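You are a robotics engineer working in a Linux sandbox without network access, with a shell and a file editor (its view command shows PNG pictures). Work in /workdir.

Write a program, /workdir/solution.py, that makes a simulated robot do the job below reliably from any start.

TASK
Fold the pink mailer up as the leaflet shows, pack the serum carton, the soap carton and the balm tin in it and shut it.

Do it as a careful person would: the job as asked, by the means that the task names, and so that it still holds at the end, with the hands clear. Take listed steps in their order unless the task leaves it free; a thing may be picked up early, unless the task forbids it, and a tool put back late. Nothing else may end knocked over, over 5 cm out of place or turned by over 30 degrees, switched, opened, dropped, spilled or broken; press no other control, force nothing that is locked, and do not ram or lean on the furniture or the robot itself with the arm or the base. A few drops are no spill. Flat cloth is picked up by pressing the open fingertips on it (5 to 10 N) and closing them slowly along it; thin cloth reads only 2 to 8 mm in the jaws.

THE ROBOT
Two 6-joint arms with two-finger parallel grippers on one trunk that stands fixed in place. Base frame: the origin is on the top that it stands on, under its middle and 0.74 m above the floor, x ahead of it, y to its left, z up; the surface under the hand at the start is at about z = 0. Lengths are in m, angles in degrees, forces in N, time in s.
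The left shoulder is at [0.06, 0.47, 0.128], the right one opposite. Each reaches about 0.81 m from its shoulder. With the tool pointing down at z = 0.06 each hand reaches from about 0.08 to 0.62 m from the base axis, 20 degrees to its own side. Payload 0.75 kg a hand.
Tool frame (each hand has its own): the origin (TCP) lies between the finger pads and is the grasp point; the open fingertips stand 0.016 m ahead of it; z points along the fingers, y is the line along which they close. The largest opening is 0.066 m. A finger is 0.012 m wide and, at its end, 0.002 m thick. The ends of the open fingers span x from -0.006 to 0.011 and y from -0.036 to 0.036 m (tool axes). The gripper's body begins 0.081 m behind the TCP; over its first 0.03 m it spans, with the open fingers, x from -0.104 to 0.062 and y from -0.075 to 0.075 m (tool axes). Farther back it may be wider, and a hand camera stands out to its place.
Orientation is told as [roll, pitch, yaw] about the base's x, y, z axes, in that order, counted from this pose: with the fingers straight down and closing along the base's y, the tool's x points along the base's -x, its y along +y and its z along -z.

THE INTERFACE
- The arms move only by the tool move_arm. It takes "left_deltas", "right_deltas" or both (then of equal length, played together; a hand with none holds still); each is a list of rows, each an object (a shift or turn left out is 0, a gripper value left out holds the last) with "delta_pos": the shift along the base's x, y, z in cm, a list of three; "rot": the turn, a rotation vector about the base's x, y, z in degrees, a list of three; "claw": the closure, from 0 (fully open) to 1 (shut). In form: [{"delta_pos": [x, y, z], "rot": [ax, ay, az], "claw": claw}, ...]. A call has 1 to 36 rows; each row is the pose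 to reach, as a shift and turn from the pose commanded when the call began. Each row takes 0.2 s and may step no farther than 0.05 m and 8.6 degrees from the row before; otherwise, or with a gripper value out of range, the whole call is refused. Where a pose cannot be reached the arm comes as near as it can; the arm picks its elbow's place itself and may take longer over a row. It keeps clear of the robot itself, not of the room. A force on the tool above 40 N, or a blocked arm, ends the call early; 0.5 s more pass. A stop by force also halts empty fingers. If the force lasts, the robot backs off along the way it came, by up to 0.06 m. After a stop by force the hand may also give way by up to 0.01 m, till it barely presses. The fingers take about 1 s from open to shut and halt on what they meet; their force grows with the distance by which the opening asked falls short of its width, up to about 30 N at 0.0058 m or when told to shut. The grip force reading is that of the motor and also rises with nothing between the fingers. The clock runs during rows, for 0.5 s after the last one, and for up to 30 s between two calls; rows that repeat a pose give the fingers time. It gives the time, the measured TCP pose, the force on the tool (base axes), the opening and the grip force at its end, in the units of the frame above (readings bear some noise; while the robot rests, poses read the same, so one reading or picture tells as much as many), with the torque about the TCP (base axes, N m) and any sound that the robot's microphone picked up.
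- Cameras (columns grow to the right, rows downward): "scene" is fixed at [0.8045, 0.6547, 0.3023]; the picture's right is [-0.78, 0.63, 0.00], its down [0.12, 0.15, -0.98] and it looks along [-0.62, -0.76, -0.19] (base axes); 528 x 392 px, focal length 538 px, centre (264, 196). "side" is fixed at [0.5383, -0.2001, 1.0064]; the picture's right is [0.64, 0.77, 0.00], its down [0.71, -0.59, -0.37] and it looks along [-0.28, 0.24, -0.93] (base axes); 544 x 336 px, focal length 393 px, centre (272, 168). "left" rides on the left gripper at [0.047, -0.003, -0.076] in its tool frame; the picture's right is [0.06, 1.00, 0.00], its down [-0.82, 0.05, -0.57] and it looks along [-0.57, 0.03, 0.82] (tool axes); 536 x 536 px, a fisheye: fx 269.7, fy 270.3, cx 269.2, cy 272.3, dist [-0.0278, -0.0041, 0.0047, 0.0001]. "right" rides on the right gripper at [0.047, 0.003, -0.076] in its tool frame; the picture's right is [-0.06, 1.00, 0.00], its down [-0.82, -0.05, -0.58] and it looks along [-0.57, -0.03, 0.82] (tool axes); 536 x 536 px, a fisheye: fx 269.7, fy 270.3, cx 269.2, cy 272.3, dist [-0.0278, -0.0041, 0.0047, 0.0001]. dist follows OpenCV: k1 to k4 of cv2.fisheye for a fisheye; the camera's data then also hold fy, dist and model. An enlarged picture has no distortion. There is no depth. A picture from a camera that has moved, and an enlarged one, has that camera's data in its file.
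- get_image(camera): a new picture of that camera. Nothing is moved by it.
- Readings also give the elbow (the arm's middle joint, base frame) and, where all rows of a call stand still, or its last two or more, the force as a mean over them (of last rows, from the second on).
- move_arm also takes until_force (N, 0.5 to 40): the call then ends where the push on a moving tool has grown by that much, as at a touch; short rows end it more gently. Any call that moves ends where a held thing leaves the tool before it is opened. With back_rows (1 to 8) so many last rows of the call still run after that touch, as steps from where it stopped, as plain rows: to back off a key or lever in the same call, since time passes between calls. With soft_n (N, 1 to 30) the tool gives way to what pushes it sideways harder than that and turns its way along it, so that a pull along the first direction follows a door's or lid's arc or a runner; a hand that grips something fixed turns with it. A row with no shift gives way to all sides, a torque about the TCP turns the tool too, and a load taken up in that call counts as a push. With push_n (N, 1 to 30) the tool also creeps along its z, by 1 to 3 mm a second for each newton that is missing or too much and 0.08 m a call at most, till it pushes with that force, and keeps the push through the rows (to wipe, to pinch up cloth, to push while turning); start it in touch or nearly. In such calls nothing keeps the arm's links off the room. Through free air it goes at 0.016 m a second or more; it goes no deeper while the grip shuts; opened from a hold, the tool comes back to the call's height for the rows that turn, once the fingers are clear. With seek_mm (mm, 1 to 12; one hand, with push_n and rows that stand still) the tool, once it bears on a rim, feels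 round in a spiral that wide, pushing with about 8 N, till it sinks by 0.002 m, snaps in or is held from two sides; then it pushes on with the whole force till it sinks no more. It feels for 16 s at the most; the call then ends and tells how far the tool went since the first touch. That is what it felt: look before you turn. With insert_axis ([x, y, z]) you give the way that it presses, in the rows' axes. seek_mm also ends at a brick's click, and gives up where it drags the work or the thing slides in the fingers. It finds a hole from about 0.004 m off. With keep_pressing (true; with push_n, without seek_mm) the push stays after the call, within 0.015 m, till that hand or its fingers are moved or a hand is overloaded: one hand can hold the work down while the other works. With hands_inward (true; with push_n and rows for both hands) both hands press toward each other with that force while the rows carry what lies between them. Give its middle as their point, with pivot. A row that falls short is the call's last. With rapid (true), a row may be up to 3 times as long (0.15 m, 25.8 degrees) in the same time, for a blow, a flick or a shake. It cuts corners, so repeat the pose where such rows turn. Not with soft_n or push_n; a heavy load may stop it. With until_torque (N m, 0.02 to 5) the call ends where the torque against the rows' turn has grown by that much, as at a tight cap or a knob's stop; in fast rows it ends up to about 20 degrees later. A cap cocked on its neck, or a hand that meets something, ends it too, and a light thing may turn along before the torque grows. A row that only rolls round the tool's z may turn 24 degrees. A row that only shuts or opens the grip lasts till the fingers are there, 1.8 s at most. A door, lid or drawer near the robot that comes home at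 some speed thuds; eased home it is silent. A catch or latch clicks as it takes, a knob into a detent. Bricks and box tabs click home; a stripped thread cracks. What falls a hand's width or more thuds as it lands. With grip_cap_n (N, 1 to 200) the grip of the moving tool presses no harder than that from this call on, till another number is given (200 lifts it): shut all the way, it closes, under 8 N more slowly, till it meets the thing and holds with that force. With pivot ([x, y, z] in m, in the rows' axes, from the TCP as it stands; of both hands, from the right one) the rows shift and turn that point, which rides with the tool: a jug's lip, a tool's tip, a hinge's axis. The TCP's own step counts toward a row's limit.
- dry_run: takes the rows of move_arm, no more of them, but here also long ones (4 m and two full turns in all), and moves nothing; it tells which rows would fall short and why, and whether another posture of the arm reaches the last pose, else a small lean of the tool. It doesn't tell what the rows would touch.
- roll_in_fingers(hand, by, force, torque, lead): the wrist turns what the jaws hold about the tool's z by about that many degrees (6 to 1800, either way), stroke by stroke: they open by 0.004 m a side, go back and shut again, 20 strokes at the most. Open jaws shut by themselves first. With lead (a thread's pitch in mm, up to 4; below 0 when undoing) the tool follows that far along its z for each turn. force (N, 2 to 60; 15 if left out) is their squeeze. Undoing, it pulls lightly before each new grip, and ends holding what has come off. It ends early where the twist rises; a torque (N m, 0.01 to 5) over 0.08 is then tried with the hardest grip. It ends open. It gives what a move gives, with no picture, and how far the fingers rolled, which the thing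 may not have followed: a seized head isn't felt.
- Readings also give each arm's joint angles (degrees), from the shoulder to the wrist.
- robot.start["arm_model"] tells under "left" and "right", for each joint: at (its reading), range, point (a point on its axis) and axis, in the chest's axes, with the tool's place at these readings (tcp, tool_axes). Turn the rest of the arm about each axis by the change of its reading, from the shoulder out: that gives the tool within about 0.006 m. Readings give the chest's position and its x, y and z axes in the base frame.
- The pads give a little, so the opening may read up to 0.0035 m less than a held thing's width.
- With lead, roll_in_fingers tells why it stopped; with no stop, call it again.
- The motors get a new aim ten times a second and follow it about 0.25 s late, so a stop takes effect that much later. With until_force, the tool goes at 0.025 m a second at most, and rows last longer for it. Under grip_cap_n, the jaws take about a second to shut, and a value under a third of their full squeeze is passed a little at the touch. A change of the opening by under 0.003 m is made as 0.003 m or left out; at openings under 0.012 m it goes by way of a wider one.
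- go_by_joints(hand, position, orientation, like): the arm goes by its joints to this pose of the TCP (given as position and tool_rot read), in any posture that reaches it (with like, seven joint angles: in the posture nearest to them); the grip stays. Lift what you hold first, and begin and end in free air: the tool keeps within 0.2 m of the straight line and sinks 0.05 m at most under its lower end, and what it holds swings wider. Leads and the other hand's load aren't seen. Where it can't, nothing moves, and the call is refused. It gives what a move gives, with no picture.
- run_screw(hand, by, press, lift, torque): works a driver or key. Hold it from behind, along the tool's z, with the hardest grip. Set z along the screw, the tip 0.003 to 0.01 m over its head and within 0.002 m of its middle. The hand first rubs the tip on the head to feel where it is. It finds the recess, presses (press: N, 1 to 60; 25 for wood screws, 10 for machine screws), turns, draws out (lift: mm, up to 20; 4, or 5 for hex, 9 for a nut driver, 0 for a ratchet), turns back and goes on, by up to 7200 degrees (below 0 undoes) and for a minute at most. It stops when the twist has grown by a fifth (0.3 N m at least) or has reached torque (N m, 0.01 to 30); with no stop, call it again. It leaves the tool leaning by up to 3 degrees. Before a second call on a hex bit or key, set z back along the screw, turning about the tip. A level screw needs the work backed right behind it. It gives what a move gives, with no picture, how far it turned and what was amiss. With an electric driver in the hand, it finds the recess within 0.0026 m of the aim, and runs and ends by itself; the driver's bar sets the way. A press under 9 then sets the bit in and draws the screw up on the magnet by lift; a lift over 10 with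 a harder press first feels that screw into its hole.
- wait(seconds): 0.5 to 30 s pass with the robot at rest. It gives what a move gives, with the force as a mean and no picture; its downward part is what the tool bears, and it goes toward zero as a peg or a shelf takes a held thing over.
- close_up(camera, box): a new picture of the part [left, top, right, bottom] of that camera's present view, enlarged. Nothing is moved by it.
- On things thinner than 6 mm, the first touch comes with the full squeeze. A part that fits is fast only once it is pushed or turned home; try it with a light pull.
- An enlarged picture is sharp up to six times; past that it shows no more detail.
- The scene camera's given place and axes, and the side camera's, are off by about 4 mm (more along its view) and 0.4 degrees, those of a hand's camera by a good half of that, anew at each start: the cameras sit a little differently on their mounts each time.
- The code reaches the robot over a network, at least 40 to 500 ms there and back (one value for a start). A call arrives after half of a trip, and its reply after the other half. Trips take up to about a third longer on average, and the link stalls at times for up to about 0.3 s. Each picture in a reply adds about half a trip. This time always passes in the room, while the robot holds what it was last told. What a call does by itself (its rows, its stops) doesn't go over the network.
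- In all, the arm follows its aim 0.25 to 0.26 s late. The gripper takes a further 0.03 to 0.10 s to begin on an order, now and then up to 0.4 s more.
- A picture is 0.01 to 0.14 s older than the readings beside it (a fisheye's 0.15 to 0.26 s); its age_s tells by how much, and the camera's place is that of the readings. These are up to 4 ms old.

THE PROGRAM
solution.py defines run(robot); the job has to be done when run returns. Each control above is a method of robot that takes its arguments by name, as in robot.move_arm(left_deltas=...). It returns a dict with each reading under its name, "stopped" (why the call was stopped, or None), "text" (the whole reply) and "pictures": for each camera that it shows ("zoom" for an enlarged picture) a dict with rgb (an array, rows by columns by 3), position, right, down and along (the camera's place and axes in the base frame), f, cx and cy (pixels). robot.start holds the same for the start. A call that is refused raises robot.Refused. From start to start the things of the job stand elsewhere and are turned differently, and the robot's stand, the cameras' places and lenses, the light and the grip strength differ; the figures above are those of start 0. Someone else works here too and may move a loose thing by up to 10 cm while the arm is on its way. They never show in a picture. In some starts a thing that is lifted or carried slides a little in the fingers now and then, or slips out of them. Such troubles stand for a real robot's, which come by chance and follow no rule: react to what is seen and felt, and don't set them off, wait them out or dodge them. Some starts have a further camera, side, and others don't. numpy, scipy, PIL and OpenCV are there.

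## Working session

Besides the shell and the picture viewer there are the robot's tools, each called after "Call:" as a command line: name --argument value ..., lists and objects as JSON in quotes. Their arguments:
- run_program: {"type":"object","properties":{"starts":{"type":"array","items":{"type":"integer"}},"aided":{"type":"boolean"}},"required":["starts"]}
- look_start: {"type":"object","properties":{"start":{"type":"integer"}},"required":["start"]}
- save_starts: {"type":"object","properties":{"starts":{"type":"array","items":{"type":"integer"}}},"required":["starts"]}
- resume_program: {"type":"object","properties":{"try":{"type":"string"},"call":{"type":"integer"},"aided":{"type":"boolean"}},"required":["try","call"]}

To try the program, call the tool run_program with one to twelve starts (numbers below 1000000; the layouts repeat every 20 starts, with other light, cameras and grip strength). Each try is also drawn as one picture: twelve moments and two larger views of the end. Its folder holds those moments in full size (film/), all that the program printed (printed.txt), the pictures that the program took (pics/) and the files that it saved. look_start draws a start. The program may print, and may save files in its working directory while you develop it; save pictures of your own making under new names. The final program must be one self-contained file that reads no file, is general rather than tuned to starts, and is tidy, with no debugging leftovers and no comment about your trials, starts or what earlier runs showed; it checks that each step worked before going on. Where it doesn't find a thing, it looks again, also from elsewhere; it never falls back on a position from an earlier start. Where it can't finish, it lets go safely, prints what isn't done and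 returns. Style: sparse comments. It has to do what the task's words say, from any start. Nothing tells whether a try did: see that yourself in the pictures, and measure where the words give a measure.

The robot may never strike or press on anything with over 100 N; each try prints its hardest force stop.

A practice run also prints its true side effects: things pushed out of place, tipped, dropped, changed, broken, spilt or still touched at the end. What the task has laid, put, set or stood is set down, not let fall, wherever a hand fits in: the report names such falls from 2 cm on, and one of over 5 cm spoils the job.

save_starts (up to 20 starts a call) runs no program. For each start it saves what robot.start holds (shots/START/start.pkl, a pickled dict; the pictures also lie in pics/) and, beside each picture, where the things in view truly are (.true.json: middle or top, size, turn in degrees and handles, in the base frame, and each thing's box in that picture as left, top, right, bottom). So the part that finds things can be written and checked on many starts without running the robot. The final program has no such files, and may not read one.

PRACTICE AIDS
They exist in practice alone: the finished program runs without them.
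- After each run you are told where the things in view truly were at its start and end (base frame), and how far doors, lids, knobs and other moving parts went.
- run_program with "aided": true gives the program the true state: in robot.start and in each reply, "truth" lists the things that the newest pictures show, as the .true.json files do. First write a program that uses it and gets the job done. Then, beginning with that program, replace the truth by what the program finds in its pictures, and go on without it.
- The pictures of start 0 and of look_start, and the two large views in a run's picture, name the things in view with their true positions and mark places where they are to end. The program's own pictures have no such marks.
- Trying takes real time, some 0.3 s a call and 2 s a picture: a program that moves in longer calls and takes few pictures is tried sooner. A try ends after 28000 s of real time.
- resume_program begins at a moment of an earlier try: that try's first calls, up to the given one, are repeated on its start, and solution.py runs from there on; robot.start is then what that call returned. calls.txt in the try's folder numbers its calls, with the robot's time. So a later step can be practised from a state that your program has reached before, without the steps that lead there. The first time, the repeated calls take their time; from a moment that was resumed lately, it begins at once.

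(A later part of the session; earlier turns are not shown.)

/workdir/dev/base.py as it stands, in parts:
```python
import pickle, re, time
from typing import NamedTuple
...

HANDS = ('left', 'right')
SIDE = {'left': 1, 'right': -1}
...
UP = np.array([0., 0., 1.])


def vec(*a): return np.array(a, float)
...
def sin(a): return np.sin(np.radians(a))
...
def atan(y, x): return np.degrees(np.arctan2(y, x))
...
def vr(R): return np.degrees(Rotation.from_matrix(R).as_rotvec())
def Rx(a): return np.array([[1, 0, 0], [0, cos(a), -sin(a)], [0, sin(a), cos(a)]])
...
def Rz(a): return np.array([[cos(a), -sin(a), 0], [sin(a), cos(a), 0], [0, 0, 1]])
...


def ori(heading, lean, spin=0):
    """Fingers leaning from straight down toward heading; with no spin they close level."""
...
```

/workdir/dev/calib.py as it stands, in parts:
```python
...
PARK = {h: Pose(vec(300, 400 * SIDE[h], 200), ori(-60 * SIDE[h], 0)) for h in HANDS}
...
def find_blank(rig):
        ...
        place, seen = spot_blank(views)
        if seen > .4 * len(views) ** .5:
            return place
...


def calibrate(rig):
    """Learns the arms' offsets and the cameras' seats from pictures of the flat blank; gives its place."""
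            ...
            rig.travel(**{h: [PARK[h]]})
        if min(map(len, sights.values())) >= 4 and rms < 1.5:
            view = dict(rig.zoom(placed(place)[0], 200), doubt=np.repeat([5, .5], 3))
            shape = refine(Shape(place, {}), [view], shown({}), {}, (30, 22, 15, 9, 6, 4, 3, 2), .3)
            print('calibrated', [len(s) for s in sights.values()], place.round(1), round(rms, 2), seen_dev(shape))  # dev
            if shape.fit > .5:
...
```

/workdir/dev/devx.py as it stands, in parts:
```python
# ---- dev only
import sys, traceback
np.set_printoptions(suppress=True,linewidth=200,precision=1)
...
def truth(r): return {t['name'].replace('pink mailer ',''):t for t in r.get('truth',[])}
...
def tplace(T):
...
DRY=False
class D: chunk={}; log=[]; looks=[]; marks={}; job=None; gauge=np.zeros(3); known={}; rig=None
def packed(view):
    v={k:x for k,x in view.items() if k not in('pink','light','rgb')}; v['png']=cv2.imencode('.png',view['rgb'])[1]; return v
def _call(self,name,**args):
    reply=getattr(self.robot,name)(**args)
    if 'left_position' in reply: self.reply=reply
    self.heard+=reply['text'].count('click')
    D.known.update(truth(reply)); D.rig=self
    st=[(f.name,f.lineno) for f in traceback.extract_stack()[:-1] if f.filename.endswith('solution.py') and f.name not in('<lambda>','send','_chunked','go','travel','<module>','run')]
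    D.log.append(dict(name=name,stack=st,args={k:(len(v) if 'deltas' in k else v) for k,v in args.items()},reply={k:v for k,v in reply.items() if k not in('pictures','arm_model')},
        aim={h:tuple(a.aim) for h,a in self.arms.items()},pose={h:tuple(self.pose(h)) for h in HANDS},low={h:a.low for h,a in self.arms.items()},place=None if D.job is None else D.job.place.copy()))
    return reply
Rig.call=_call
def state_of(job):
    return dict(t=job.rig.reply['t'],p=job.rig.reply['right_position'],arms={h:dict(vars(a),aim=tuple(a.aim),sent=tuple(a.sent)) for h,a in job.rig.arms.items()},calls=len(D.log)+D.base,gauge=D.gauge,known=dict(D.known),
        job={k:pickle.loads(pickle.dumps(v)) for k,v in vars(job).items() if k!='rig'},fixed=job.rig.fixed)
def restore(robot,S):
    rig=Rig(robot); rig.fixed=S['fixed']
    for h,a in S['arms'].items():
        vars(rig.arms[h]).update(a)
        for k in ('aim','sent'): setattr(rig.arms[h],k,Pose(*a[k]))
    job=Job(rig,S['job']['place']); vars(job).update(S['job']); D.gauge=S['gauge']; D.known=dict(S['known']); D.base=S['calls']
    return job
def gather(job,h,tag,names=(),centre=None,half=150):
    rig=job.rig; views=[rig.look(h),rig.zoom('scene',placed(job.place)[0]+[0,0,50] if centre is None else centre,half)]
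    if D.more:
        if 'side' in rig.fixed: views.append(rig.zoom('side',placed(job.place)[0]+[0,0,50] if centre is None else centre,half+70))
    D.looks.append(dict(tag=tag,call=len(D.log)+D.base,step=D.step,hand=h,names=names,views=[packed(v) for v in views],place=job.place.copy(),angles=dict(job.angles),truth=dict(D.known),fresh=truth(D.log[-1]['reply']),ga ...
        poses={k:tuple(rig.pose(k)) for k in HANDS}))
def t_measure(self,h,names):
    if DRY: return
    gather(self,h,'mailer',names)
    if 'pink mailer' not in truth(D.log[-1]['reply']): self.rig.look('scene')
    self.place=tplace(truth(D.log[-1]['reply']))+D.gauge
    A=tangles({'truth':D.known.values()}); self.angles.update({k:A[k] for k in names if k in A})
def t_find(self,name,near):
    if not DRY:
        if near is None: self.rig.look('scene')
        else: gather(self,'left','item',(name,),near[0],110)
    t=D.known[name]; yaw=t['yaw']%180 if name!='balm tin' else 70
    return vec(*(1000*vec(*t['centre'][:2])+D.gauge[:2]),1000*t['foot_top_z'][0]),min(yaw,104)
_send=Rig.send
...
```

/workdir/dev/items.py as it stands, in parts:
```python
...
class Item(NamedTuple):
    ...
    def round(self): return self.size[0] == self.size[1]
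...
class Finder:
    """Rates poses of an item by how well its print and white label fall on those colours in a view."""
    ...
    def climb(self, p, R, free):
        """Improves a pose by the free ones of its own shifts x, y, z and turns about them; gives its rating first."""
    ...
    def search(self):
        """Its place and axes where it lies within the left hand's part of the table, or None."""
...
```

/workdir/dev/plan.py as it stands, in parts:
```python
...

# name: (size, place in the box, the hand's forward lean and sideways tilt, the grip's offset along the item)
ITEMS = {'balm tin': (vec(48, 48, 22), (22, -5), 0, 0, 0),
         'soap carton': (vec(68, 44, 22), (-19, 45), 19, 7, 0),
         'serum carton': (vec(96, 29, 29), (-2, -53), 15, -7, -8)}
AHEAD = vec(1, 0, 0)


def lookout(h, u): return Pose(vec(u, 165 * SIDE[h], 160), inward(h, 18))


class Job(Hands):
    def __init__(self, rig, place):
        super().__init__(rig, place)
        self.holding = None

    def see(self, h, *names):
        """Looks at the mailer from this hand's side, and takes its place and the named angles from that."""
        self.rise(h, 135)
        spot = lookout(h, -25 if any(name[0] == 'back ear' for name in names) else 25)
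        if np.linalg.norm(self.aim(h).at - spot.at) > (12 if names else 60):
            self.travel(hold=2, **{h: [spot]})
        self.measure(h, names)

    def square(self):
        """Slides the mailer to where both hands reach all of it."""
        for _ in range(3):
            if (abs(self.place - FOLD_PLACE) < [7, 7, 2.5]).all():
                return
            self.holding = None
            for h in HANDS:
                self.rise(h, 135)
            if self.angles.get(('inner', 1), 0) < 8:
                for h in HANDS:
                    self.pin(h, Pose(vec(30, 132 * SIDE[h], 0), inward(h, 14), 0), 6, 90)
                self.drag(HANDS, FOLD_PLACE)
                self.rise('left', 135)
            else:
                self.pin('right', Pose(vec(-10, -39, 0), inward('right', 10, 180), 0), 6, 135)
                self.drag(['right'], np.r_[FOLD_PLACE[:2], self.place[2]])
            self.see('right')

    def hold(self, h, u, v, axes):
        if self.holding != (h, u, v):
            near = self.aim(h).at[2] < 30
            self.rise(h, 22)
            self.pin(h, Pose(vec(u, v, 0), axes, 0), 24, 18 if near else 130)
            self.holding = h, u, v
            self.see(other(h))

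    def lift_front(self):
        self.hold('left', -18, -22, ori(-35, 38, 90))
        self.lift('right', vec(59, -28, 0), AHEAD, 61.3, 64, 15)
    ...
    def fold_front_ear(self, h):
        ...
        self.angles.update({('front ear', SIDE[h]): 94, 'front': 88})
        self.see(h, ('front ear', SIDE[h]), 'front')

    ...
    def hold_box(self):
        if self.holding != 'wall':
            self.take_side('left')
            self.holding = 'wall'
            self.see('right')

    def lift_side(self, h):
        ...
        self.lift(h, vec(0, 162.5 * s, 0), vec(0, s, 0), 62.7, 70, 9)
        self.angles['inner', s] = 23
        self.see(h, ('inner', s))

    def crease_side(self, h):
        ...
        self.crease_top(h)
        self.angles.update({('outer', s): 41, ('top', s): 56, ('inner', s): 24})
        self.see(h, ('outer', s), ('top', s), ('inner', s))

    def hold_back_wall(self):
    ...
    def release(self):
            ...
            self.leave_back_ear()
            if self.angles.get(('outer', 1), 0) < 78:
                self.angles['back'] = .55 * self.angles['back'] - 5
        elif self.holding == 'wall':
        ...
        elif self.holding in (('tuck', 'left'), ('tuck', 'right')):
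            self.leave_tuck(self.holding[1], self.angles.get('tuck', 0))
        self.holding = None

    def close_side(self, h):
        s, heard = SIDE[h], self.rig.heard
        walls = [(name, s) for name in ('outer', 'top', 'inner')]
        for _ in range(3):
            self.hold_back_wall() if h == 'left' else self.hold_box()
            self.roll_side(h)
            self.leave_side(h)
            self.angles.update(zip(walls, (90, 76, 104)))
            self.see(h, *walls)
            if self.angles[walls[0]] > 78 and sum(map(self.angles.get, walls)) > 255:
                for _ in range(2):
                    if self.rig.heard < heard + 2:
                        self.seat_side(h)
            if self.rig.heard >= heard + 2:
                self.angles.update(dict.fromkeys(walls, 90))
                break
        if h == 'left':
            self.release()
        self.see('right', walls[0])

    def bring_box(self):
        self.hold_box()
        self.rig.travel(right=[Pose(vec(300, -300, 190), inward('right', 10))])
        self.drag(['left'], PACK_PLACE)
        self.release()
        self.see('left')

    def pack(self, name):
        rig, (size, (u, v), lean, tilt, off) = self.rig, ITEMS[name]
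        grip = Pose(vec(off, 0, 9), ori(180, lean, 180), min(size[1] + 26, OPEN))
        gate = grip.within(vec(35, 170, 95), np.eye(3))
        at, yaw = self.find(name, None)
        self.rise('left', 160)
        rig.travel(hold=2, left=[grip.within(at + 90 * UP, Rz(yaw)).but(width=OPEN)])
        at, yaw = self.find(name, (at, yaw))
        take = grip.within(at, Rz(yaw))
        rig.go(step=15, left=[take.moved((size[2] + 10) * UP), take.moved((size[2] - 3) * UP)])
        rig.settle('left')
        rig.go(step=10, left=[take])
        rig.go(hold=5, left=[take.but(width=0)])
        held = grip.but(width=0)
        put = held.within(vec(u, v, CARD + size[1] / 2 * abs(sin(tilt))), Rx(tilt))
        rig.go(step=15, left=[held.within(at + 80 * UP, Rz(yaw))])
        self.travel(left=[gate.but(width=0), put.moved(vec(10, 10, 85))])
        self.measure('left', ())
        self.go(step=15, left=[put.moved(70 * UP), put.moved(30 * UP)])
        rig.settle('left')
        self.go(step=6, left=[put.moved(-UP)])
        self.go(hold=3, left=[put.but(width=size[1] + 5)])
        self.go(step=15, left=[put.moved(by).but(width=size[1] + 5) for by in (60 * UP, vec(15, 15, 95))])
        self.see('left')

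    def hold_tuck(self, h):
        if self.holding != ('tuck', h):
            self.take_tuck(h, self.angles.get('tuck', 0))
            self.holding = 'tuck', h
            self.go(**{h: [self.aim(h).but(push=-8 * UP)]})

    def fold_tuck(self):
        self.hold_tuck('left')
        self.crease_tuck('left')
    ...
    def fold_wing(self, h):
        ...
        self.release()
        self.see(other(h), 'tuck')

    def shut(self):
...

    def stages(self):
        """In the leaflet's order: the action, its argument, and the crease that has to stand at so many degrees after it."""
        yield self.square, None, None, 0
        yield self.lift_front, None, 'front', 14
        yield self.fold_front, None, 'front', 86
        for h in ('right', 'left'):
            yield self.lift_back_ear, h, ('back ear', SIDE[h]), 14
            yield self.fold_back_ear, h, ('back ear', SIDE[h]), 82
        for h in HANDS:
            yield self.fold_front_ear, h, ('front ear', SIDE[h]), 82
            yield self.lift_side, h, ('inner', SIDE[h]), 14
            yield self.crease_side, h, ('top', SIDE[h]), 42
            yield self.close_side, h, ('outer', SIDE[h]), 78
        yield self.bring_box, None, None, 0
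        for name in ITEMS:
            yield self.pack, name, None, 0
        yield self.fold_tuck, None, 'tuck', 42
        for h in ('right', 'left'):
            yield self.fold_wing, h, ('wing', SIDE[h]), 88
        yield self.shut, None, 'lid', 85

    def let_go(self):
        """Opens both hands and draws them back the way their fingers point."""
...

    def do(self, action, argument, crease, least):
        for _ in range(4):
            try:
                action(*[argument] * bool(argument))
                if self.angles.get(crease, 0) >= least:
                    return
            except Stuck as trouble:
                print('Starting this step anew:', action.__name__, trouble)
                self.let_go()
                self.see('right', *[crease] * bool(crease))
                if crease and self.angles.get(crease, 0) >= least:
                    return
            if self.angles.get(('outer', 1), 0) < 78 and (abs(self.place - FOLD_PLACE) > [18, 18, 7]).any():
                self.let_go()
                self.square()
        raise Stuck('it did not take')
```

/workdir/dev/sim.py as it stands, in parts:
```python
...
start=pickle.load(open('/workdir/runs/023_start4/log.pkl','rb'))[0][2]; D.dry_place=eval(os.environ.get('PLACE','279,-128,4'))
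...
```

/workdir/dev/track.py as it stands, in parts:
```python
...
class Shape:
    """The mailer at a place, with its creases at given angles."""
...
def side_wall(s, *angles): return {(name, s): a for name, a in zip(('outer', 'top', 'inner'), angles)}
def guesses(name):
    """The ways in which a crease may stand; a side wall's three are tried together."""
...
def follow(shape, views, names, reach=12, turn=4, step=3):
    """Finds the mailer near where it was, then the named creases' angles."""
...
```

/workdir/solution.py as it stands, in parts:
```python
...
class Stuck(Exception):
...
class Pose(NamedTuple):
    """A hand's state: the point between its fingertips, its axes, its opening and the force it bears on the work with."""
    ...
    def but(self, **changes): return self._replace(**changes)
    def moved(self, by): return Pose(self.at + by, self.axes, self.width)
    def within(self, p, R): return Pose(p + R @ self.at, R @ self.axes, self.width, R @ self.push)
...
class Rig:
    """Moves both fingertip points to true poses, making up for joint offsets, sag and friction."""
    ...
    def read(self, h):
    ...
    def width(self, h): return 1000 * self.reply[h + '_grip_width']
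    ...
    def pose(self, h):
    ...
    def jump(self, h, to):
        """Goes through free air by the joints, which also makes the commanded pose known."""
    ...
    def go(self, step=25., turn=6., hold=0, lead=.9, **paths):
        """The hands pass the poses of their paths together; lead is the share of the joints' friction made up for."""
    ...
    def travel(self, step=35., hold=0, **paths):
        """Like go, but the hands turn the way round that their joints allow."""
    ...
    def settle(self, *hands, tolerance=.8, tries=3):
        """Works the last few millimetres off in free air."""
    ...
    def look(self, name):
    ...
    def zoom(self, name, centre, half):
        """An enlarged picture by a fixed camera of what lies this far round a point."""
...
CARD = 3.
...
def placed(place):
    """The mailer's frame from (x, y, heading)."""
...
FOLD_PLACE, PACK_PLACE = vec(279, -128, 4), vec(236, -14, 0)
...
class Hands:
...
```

```bash
cd /workdir; python3 - <<'E'
s=open('dev/calib.py').read()
s=s.replace("if seen > .4 * len(views) ** .5:","if seen > .5:").replace("rms < 1.5","rms < 2")
s=s.replace("round(rms, 2), seen_dev(shape))","round(rms, 2), round(shape.fit, 2))")
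open('dev/calib.py','w').write(s)

s=open('dev/plan.py').read()
a=s.index("# name: (size"); b=s.index("    def square(self):")
s=s[:a]+'''AHEAD = vec(1, 0, 0)


def lookout(h, u, z=160): return Pose(vec(u, 165 * SIDE[h], z), inward(h, 18))


class Job(Hands):
    def __init__(self, rig, place):
        super().__init__(rig, place)
        self.holding = None

    def measure(self, h, *names):
        """Takes the mailer's place and the named angles from this hand's picture and the scene camera's, if they show it."""
        before = Shape(self.place, self.angles)
        centre = vec(*self.place[:2], 85 if self.angles.get('back', 0) > 60 else 40)
        view = self.rig.look(h)
        shape = follow(before, [view, self.rig.zoom(centre, 155)], names)
        if shape.fit < .72:
            wide = follow(before, [view, self.rig.zoom(centre, 280)], names, 112, 32, 8)
            shape = wide if wide.fit > shape.fit + .05 else shape
        self.shape = shape  # dev
        if shape.fit > .55:
            self.place = shape.place
            for name in names:
                self.angles.update({part: shape.angles[part] for part in guesses(name)[0]})
        return shape.fit > .55

    def see(self, h, *names):
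        """Looks at the mailer from this hand's side; where that fails, from farther off and at all its loose panels."""
        self.rise(h, 135)
        spot = lookout(h, -25 if any(name[0] == 'back ear' for name in names) else 25)
        if np.linalg.norm(self.aim(h).at - spot.at) > (12 if names else 60):
            self.travel(hold=2, **{h: [spot]})
        if self.measure(h, *names):
            return
        for u, z in ((40, 215), (-10, 190)):
            self.travel(hold=2, **{h: [lookout(h, u, z)]})
            if self.measure(h, *names) or any(self.measure(h, *dict.fromkeys((name, *names))) for name in ('back', 'lid')):
                return
        raise Stuck('the mailer cannot be made out')

    def bend(self, crease):
        """How far a crease stands bent; for a side wall, its three together."""
        return sum(self.angles.get(name, 0) for name in (side_wall(crease[1], 0, 0, 0) if crease[0] == 'outer' else [crease]))

    def closed(self, s): return self.angles.get(('outer', s), 0) > 80

'''+s[b:]
s=s.replace("if self.angles.get(('inner', 1), 0) < 8:","if self.bend(('outer', 1)) < 12:")
s=s.replace('''        if self.holding != (h, u, v):
            near = self.aim(h).at[2] < 30
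            self.rise(h, 22)
            self.pin(h, Pose(vec(u, v, 0), axes, 0), 24, 18 if near else 130)
            self.holding = h, u, v
            self.see(other(h))
''','''        if self.holding != (h, u, v):
            near = self.aim(h).at[2] < 30
            self.rise(h, 22)
            self.pin(h, Pose(vec(u, v, 0), axes, 0), 24, 18 if near else 130)
            self.holding = h, u, v
            self.see(other(h))
            if np.linalg.norm(self.pose(h).at[:2] - [u, v]) > 14:
                raise Stuck('the mailer has moved under the fingers')
''')
s=s.replace("self.see(h, ('front ear', SIDE[h]), 'front')","self.see(h, 'front', ('front ear', SIDE[h]))")
s=s.replace('''            self.take_side('left')
            self.holding = 'wall'
''','''            self.take_side('left')
            self.holding = 'wall'
            self.gripping('left', 5, 14, 'the side wall')
''')
s=s.replace('''        self.angles['inner', s] = 23
        self.see(h, ('inner', s))''','''        self.angles.update(side_wall(s, 0, 0, 23))
        self.see(h, ('outer', s))''')
s=s.replace('''        self.angles.update({('outer', s): 41, ('top', s): 56, ('inner', s): 24})
        self.see(h, ('outer', s), ('top', s), ('inner', s))''','''        self.angles.update(side_wall(s, 41, 54, 26))
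        self.see(h, ('outer', s))''')
s=s.replace('''            if self.angles.get(('outer', 1), 0) < 78:
                self.angles['back']''','''            if not self.closed(1):
                self.angles['back']''')
s=s.replace('''            self.leave_tuck(self.holding[1], self.angles.get('tuck', 0))
        self.holding = None
''','''            self.leave_tuck(self.holding[1], self.angles.get('tuck', 0))
        elif self.holding == 'item' and self.rig.width('left') > 15:
            self.put_back()
        self.holding, self.rig.carrying = None, False
''')
a=s.index("    def close_side(self, h):"); b=s.index("    def bring_box(self):")
s=s[:a]+'''    def close_side(self, h):
        """Rolls the wall over the ears; each of its two tabs clicks as it goes home."""
        s, heard = SIDE[h], self.rig.heard
        for _ in range(3):
            self.hold_back_wall() if h == 'left' else self.hold_box()
            self.roll_side(h)
            self.leave_side(h)
            self.angles.update(side_wall(s, 90, 85, 95))
            self.see(h, ('outer', s))
            for _ in range(2):
                if self.closed(s) and self.rig.heard < heard + 2:
                    self.seat_side(h)
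            if self.rig.heard >= heard + 2:
                break
        if h == 'left':
            self.release()
        self.see('right', ('outer', s))

'''+s[b:]
a=s.index("    def bring_box(self):"); b=s.index("    def hold_tuck(self, h):")
s=s[:a]+'''    def bring_box(self):
        self.hold_box()
        self.rig.travel(right=[Pose(vec(300, -300, 190), inward('right', 10))])
        self.drag(['left'], PACK_PLACE)
        self.release()
        self.see('left')
        if (abs(self.place - PACK_PLACE) > [16, 16, 9]).any():
            raise Stuck('the box is not where it is to be packed')

    def gripping(self, h, least, most, what):
        if not least < self.rig.width(h) < most:
            raise Stuck('%s is not between the fingers' % what)

    def spot(self, item): return Finder(item, self.rig.look('left')).search()

    def find(self, item):
        for x, y, yaw in ((290, 215, 80), (330, 130, 40), (300, 320, 70), (275, 10, 0), (360, 40, 20), (230, 250, 90)):
            self.rise('left', 135)
            self.rig.travel(hold=2, left=[Pose(vec(x, y, 150), Rz(yaw) @ ori(180, 8, 180))])
            found = self.spot(item)
            if found:
                return found
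        raise Stuck('the %s is nowhere to be seen' % item.name)

    def reach_for(self, item):
        """Brings the open fingers over the item till it is seen to lie right under them; gives the pose to grip it at."""
        def grip_at(p, R):
            yaw = np.interp(p[1], [110, 170], [0, 70]) if item.round else (atan(R[1, 0], R[0, 0]) + 62) % 180 - 62
            return item.grip.within(p, Rz(min(yaw, 104)))
        take = grip_at(*self.find(item))
        for _ in range(5):
            far = np.linalg.norm((self.rig.arms['left'].aim.at - take.at)[:2]) > 15
            if far:
                self.rise('left', 100)
            self.rig.travel(left=[take.moved(95 * UP)] * int(far) + [take.moved(38 * UP)])
            self.rig.settle('left', tries=1)
            before, take = take, grip_at(*self.spot(item) or self.find(item))
            if np.linalg.norm(take.at - before.at) < 7 and self.rig.arms['left'].aim.at[2] < 70:
                return take
        raise Stuck('the %s does not stay put' % item.name)

    def slide_of(self, item):
        """How far the held item has slid along its length and its height."""
        hand, grip = self.rig.pose('left'), item.grip
        R = hand.axes @ grip.axes.T
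        p = hand.at - R @ grip.at
        rating, now, turned = Finder(item, self.rig.look('left')).climb(p, R, (1, 0, 1, 0, 1, 0))
        slide = R.T @ (now - p) * (rating > .5)
        print('held', item.name, round(rating, 2), (R.T @ (now - p)).round(1), vr(R.T @ turned).round(1), round(self.rig.width('left'), 1))  # dev
        return np.clip(slide - np.clip(slide, -2, 2), -14, 14)

    def put_back(self):
        rig, held = self.rig, self.taken.but(width=0)
        if np.linalg.norm((rig.pose('left').at - held.at)[:2]) > 15:
            self.rise('left', 100)
            rig.travel(left=[held.moved(90 * UP)])
        rig.go(step=10, left=[held])
        rig.go(hold=3, left=[self.taken])
        self.rise('left', 100)

    def pack(self, item):
        rig, wide = self.rig, item.size[1]
        take = self.taken = self.reach_for(item)
        rig.go(step=10, left=[take.moved((item.size[2] - 3) * UP)])
        rig.settle('left')
        rig.go(step=10, left=[take])
        rig.go(hold=5, left=[take.but(width=0)])
        self.holding, rig.carrying = 'item', True
        self.gripping('left', wide - 5, wide + 3, 'the ' + item.name)
        held = item.grip.but(width=0)
        put = held.within(vec(*item.spot, CARD + wide / 2 * abs(sin(item.tilt))), Rx(item.tilt))
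        rig.go(step=15, left=[take.moved(80 * UP).but(width=0)])
        gate = [held.moved(vec(35, 170, 95))] * int(self.aim('left').at[1] > 140)
        self.travel(left=gate + [put.moved(vec(10, 10, 85))])
        if not self.measure('left'):
            raise Stuck('the box cannot be made out')
        put = put.moved(-self.slide_of(item))
        self.gripping('left', wide - 5, wide + 3, 'the ' + item.name)
        self.go(step=15, left=[put.moved(70 * UP), put.moved(30 * UP)])
        rig.settle('left')
        self.go(step=6, left=[put.moved(-UP)])
        self.holding, rig.carrying = None, False
        self.go(hold=3, left=[put.but(width=wide + 5)])
        self.go(step=15, hold=1, left=[put.moved(by).but(width=wide + 5) for by in (60 * UP, vec(15, 15, 95))])
        found = self.spot(item)
        if not found or (abs(self.local(Pose(*found)).at[:2]) > [45, 80]).any():
            raise Stuck('the %s is not in the box' % item.name)
        self.see('left')

'''+s[b:]
s=s.replace('''            self.holding = 'tuck', h
''','''            self.holding = 'tuck', h
            self.gripping(h, .6, 6, 'the tuck flap')
''')
s=s.replace("        self.see(other(h), 'tuck')\n","        self.see(other(h))\n")
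a=s.index("    def stages(self):"); b=s.index("    def let_go(self):")
s=s[:a]+'''    def stages(self):
        """In the leaflet's order: the action, its argument, and the crease that has to stand at so many degrees after it."""
        yield self.square, None, None, 0
        yield self.lift_front, None, 'front', 13
        yield self.fold_front, None, 'front', 84
        for h in ('right', 'left'):
            yield self.lift_back_ear, h, ('back ear', SIDE[h]), 14
            yield self.fold_back_ear, h, ('back ear', SIDE[h]), 82
        for h in HANDS:
            yield self.fold_front_ear, h, ('front ear', SIDE[h]), 80
            yield self.lift_side, h, ('outer', SIDE[h]), 14
            yield self.crease_side, h, ('outer', SIDE[h]), 92
            yield self.close_side, h, ('outer', SIDE[h]), 250
        yield self.bring_box, None, None, 0
        for item in ITEMS:
            yield self.pack, item, None, 0
        yield self.fold_tuck, None, 'tuck', 28
        for h in ('right', 'left'):
            yield self.fold_wing, h, ('wing', SIDE[h]), 84
        yield self.shut, None, 'lid', 82

'''+s[b:]
a=s.index("    def do(self, action")
s=s[:a]+'''    def do(self, action, argument, crease, least):
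        """Tries a step till it is seen to have worked."""
        why = None
        for _ in range(5):
            try:
                if why:
                    print('Starting a step anew, as', why)
                    self.let_go()
                    self.see('right', *[crease] * bool(crease))
                    if crease and self.bend(crease) >= least:
                        return
                if not self.closed(1) and (abs(self.place - FOLD_PLACE) > [18, 18, 7]).any():
                    self.let_go()
                    self.square()
                why = None
                action(*[argument] * bool(argument))
                if not crease or self.bend(crease) >= least:
                    return
            except Stuck as trouble:
                why = str(trouble)
        raise Stuck(why or 'the card did not keep its fold')


def run(robot):
    rig, job, todo = Rig(robot), None, ['folding, packing and shutting the mailer']
    try:
        job = Job(rig, calibrate(rig))
        job.see('right')
        stages = list(job.stages())
        todo = [' '.join(filter(None, (action.__name__.replace('_', ' '), getattr(what, 'name', what)))) for action, what, *_ in stages]
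        for stage in stages:
            job.do(*stage)
            todo.pop(0)
        print('The mailer is folded, packed and shut.')
    except Stuck as trouble:
        print('Stopped, as %s. Not done: %s.' % (trouble, ', '.join(todo)))
        if job:
            with contextlib.suppress(Stuck):
                job.let_go()
'''
open('dev/plan.py','w').write(s)
s=open('dev/base.py').read().replace("import pickle, re, time","import contextlib\nimport re")
open('dev/base.py','w').write(s)

s=open('dev/devx.py').read()
s=s.replace("import sys, traceback","import sys, traceback, pickle, time")
a=s.index("def packed(view):")
s=s[:a]+'''def packed(view):
    v={k:x for k,x in view.items() if k not in('pink','light','rgb','tint')}; v['png']=cv2.imencode('.png',view['rgb'])[1]; return v
_call0=Rig.call
def _call(self,name,**args):
    reply=_call0(self,name,**args)
    D.known.update(truth(reply)); D.rig=self
    st=[(f.name,f.lineno) for f in traceback.extract_stack()[:-1] if f.filename.endswith('solution.py') and f.name not in('<lambda>','send','_chunked','go','travel','<module>','run')]
    D.log.append(dict(name=name,stack=st,args={k:(len(v) if 'deltas' in k else v) for k,v in args.items()},reply={k:v for k,v in reply.items() if k not in('pictures','arm_model')},
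        aim={h:tuple(a.aim) for h,a in self.arms.items()},pose={h:tuple(self.pose(h)) for h in HANDS},low={h:a.low for h,a in self.arms.items()},place=None if D.job is None else D.job.place.copy()))
    return reply
Rig.call=_call
def state_of(job):
    return dict(t=job.rig.reply['t'],p=job.rig.reply['right_position'],arms={h:dict(vars(a),aim=tuple(a.aim),sent=tuple(a.sent)) for h,a in job.rig.arms.items()},calls=len(D.log)+D.base,gauge=D.gauge,known=dict(D.known),
        job={k:pickle.loads(pickle.dumps(v)) for k,v in vars(job).items() if k not in('rig','shape','taken')},scene_fix=job.rig.scene_fix,scene=dict(D.scene,rgb=D.scene['rgb'][...,:0]))
def restore(robot,S):
    rig=Rig(robot); rig.scene_fix=S['scene_fix']; robot.start.setdefault('pictures',{})['scene']=D.scene=S['scene']
    for h,a in S['arms'].items():
        vars(rig.arms[h]).update(a)
        for k in ('aim','sent'): setattr(rig.arms[h],k,Pose(*a[k]))
    job=Job(rig,S['job']['place']); vars(job).update(S['job']); D.gauge=S['gauge']; D.known=dict(S['known']); D.base=S['calls']
    return job
_camera=Rig.camera; D.views=[]
def _cam(self,picture,name):
    v=_camera(self,picture,name)
    if picture is not D.scene: D.views.append(v)
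    return v
Rig.camera=_cam
def recorded(f,tag):
    def g(job,*a):
        D.views=[]; place,angles=job.place.copy(),dict(job.angles); out=f(job,*a)
        fresh={}
        for e in D.log[-len(D.views):]: fresh.update(truth(e['reply']))
        L=dict(tag=tag,call=len(D.log)+D.base,step=D.step,hand=a[0] if tag=='mailer' else 'left',names=a[1:] if tag=='mailer' else (a[0].name,),views=[packed(v) for v in D.views],place=place,angles=angles,truth=dict(D.known),fresh=fresh,gauge=D.gauge,
            poses={k:tuple(job.rig.pose(k)) for k in HANDS},out=out,fixed=True)
        if tag=='mailer': L.update(fit=job.shape.fit,got=(job.shape.place,job.shape.angles))
        D.looks.append(L); return out
    return g
_send=Rig.send
def _chunked(self,rows,**o):
    names=[f.name for f in traceback.extract_stack()]
    n=max([c for k,c in D.chunk.items() if k in names]+[0])
    if not n or DRY: return _send(self,rows,**o)
    for i in range(0,max(map(len,rows.values())),n): _send(self,{h:r[i:i+n] for h,r in rows.items()},**o)
Rig.send=_chunked
def dry_spot(job,item):
    if job.aim('left').at[1]<100: return Pose(vec(*item.spot,CARD),np.eye(3)).within(*placed(job.place))[:2]
    return vec({'b':341,'so':268}.get(item.name[0],268 if item.name[1]=='o' else 198),225,9),Rz(float(__import__('os').environ.get('YAW',90)))
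def dev_run(robot,first=None,last=None,chunk={},flat=False):
    D.chunk=chunk; D.base=0; D.step='calibrate'; D.known.update(truth(robot.start)); job=None; D.scene=robot.start.get('pictures',{}).get('scene')
    if DRY: Job.measure=lambda *a:True; Job.spot=dry_spot; Job.gripping=lambda *a:None; Job.slide_of=lambda *a:np.zeros(3)
    else: Job.measure=recorded(Job.measure,'mailer'); Job.spot=recorded(Job.spot,'item'); Job.slide_of=recorded(Job.slide_of,'held')
    try:
        if first and not flat: job=restore(robot,min(STATES,key=lambda S:abs(S.get('t',0)-robot.start['t'])+1000*abs(vec(*S.get('p',[0,0,0]))-robot.start['right_position']).sum()))
        elif DRY: rig=Rig(robot); [rig.jump(h,PARK[h]) for h in HANDS]; job=Job(rig,vec(*D.dry_place))
        else:
            rig=Rig(robot); job=Job(rig,calibrate(rig))
            if 'pink mailer' in D.known: D.gauge=job.place-tplace(D.known)
        D.job=job
        S=list(job.stages()); names=[s[0].__name__+('_'+getattr(s[1],'name',s[1]).split()[0] if s[1] else '') for s in S]
        if flat:
            job.place=vec(250,10,0); job.angles={('outer',1):90}; Job.measure=lambda *a:True; Job.see=lambda j,h,*a:j.rise(h,135)
        elif not first: job.see('right')
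        for name,stage in list(zip(names,S))[names.index(first) if first else 0:names.index(last)+1 if last else None]:
            D.step=name; D.marks[name]=state_of(job)
            if DRY: print('\\n==',name,file=sys.stderr)
            job.do(*stage)
        print('DONE',D.step); D.marks['end']=state_of(job)
    except Stuck as e:
        print('STUCK in',D.step,e)
        if DRY: raise
    finally:
        if not DRY: pickle.dump(dict(log=D.log,looks=D.looks,marks=D.marks,base=D.base,gauge=D.gauge),open('dev.pkl','wb'))
'''
open('dev/devx.py','w').write(s)
s=open('mk').read().replace("    for v in S['fixed'].values(): v['rgb']=v['rgb'][...,:0]; v.pop('pink',0); v.pop('light',0)\n","")
open('mk','w').write(s)
E
./mk '' && python3 dev/sim.py 2>&1 | cut -c1-150 | tail -120
```

```text
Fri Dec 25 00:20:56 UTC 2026
== lift_side_right
! 150 lift left 1 from ou+ row 0 at [ 2.  0. -4.]
! 151 lift left 1 from ou+ row 17 at [ -8.   3. -32.]
! 152 lift left 1 from ou+ row 1 at [ 2.  0. -4.]

== crease_side_right
! 157 raise_side/along_side left 1 from ou+ row 0 at [ 2.  0. -4.]
! 157 raise_side/along_side right 1 from in- row 2 at [-18. -23. -28.]
! 158 raise_side/along_side left 1 from ou+ row 1 at [ 2.  0. -4.]
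! 160 crease_top/along_side left 1 from ou+ row 0 at [ 2.  0. -4.]
! 161 crease_top/along_side left 1 from ou+ row 1 at [  9.   1. -12.]
! 162 crease_top/along_side left 1 from ou+ row 6 at [-10.   1. -12.]
! 163 crease_top/along_side left 1 from ou+ row 0 at [ 2.  0. -4.]

== close_side_right
! 167 roll_side right 0 from in- row 2 at [-2. 29. -4.]
! 168 roll_side right 1 from ou- row 0 at [ -4. -33. -12.]
! 169 roll_side right 2 from in- row 1 at [-21. -47. -36.]
! 170 roll_side/along_side left 1 from ou+ row 7 at [ 2.  0. -4.]
! 170 roll_side/along_side right 1 from in- row 0 at [ 18. -49. -40.]
! 171 roll_side right 1 from in- row 3 at [  6. -43. -60.]
! 172 roll_side right 0 from in- row 1 at [ 24. -39. -64.]
! 173 leave_side right 0 from in- row 0 at [ 24. -30. -60.]
! 174 leave_side right 1 from in- row 0 at [ 24. -18. -80.]
! 175 leave_side right 0 from in- row 0 at [  4. -32. -36.]
! 179 seat_side right 3 from to- row 3 at [ 2. -0.  0.]
! 180 seat_side right 1 from ou- row 1 at [-5. -0.  0.]
! 181 seat_side right 4 from to- row 0 at [-2.  2.  0.]
! 183 seat_side right 3 from to- row 3 at [ 2.  0. -0.]
! 184 seat_side right 1 from ou- row 5 at [-7.  4. -4.]
! 185 seat_side right 4 from to- row 0 at [-2.  2.  0.]
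! 188 roll_side right 1 from ou- row 7 at [ -5. -25.  -0.]
! 189 roll_side right 1 from ou- row 1 at [ -5. -28.  -0.]
! 190 roll_side/along_side left 1 from ou+ row 7 at [ 2.  0. -4.]
! 190 roll_side/along_side right 1 from ou- row 7 at [  5. -19.  -0.]
! 191 roll_side right 4 from ou- row 5 at [  5. -19.   0.]
! 192 roll_side right 1 from frea- row 7 at [-21.   6. -36.]
! 193 leave_side right 1 from frea- row 0 at [-9.  7. -8.]
! 194 leave_side right 5 from frea- row 0 at [ 5. 12.  0.]
! 199 seat_side right 3 from to- row 3 at [ 2. -0.  0.]
! 200 seat_side right 1 from ou- row 1 at [-5. -0.  0.]
! 201 seat_side right 4 from to- row 0 at [-2.  2.  0.]
! 203 seat_side right 3 from to- row 3 at [ 2.  0. -0.]
! 204 seat_side right 1 from ou- row 5 at [-7.  4. -4.]
! 205 seat_side right 4 from to- row 0 at [-2.  2. -0.]
! 208 roll_side right 1 from ou- row 7 at [ -5. -25.   0.]
! 209 roll_side right 1 from ou- row 1 at [ -5. -28.   0.]
! 210 roll_side/along_side left 1 from ou+ row 7 at [ 2.  0. -4.]
! 210 roll_side/along_side right 1 from ou- row 7 at [  5. -19.   0.]
! 211 roll_side right 4 from ou- row 5 at [  5. -19.  -0.]
! 212 roll_side right 1 from frea- row 7 at [-21.   6. -36.]
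! 213 leave_side right 1 from frea- row 0 at [-9.  7. -8.]
! 214 leave_side right 5 from frea- row 0 at [ 5. 12.  0.]
! 219 seat_side right 3 from to- row 3 at [ 2. -0.  0.]
! 220 seat_side right 1 from ou- row 1 at [-5. -0.  0.]
! 221 seat_side right 4 from to- row 0 at [-2.  2.  0.]
! 223 seat_side right 3 from to- row 3 at [ 2.  0. -0.]
! 224 seat_side right 1 from ou- row 5 at [-7.  4. -4.]
! 225 seat_side right 4 from to- row 0 at [-2.  2.  0.]

== bring_box
! 229 drag left 1 from ou+ row 0 at [ 6.  0. -4.]
! 230 drag left 1 from in+ row 2 at [ 2. -6. -8.]
! 231 release/let_side_go left 1 from in+ row 0 at [ 2. -6. -8.]

== pack_balm
! 237  left over the items at z 31
! 238  left over the items at z 12
! 239  left over the items at z 13
! 240  left over the items at z 37

== pack_soap
! 250  left over the items at z 31
! 251  left over the items at z 12
! 252  left over the items at z 12
! 253  left over the items at z 34
! 257  left 4 from frea+ row 0 at [-25.  48. -44.]

== pack_serum
! 263  left over the items at z 38
! 264  left over the items at z 13
! 265  left over the items at z 13
! 266  left over the items at z 34
! 270  left 4 from frea- row 0 at [-25. -41. -44.]

== fold_tuck
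! 276 hold_tuck/take_tuck left 0 from tuck row 0 at [ 2. -4. -4.]
! 277 hold_tuck left 0 from tuck row 0 at [ 2. -4. -4.]
! 278 crease_tuck left 0 from tuck row 0 at [ 2. -4. -4.]

== fold_wing_right
! 282 pinch_wing left 1 from tuck row 0 at [ 10.  -2. -16.]
! 282 pinch_wing right 1 from wi- row 4 at [  2. -10.  -4.]
! 283 pinch_wing left 1 from tuck row 0 at [ 10.  -2. -16.]
! 283 pinch_wing right 1 from lid row 0 at [-28.   5. -52.]
! 284 leave_wing right 2 from wi- row 1 at [ 24.  -0. -80.]
! 286 release/leave_tuck left 1 from tuck row 0 at [ 10.  -2. -16.]

== fold_wing_left
! 291 hold_tuck/take_tuck right 1 from tuck row 0 at [  2.   8. -12.]
! 292 hold_tuck right 1 from tuck row 0 at [  2.   8. -12.]
! 294 pinch_wing right 1 from tuck row 15 at [  2.   8. -12.]
! 294 pinch_wing left 1 from wi+ row 4 at [-7. 10. -4.]
! 295 pinch_wing left 1 from lid row 0 at [-3. -6. -8.]
! 295 pinch_wing right 1 from tuck row 0 at [  2.   8. -12.]
! 296 leave_wing left 3 from wi+ row 1 at [ 15.  -0. -80.]
! 298 release/leave_tuck right 1 from tuck row 0 at [  2.   8. -12.]

== shut
! 301 shut_lid/travel/travel right 0 from tuck row 23 at [  5. -23.   0.]
! 302 shut_lid/both left 1 from back row 1 at [-2.  4. -4.]
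! 302 shut_lid/both right 0 from tuck row 10 at [  4. -35. -32.]
! 303 shut_lid/both left 1 from back row 22 at [-7.  4. -4.]
! 303 shut_lid/both right 0 from tuck row 11 at [-31.  42. -64.]
! 304 shut_lid/both left 1 from back row 1 at [-2.  4. -4.]
! 305 shut_lid/both left 1 from back row 0 at [-2.  4. -4.]
! 306 shut_lid/both left 1 from back row 0 at [-2.  4. -4.]
! 306 shut_lid/both right 3 from tuck row 4 at [ -33.   75. -112.]

dry ok 309 calls 685 s
```

```bash
cd /workdir; python3 - <<'E'
s=open('dev/plan.py').read()
a=s.index("    def square(self):"); b=s.index("    def hold(self, h, u, v, axes):")
s=s[:a]+'''    def square(self, slack=(7, 7, 2.5)):
        """Slides the mailer to where both hands reach all of it; turning it takes both side walls lying flat."""
        for _ in range(3):
            flat = self.bend(('outer', 1)) < 12
            if (abs(self.place - FOLD_PLACE) * [1, 1, flat] < slack).all():
                return
            self.release()
            for h in HANDS:
                self.rise(h, 135)
            if flat:
                for h in HANDS:
                    self.pin(h, Pose(vec(30, 132 * SIDE[h], 0), inward(h, 14), 0), 6, 90)
                self.drag(HANDS, FOLD_PLACE)
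                self.rise('left', 135)
            else:
                self.pin('right', Pose(vec(-10, -39, 0), inward('right', 10, 180), 0), 6, 135)
                self.drag(['right'], np.r_[FOLD_PLACE[:2], self.place[2]])
            self.see('right')

'''+s[b:]
s=s.replace('''                if not self.closed(1) and (abs(self.place - FOLD_PLACE) > [18, 18, 7]).any():
                    self.let_go()
                    self.square()
                why = None
''','''                why = None
                if not self.closed(1):
                    self.square((18, 18, 7))
''')
open('dev/plan.py','w').write(s)
E
./mk '' && python3 dev/sim.py 2>&1 | grep -E "clear|body|dry|Error|Stuck"; ./mk 'first="pack_balm",last="pack_serum",flat=True' && python3 dev/sim.py 2>&1 | tail -3
```

```text
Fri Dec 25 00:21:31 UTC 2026
! 25 hold_beside/hold/rise left body at z 3
! 64 fold hands clear by 13 at row 20
! 65 fold hands clear by 15 at row 0
! 140 crease_front_ear hands clear by 14 at row 2
dry ok 309 calls 685 s
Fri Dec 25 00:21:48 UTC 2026
! 33 travel/travel left 1 from in+ row 15 at [  3. -10. -16.]

dry ok 38 calls 70 s
```

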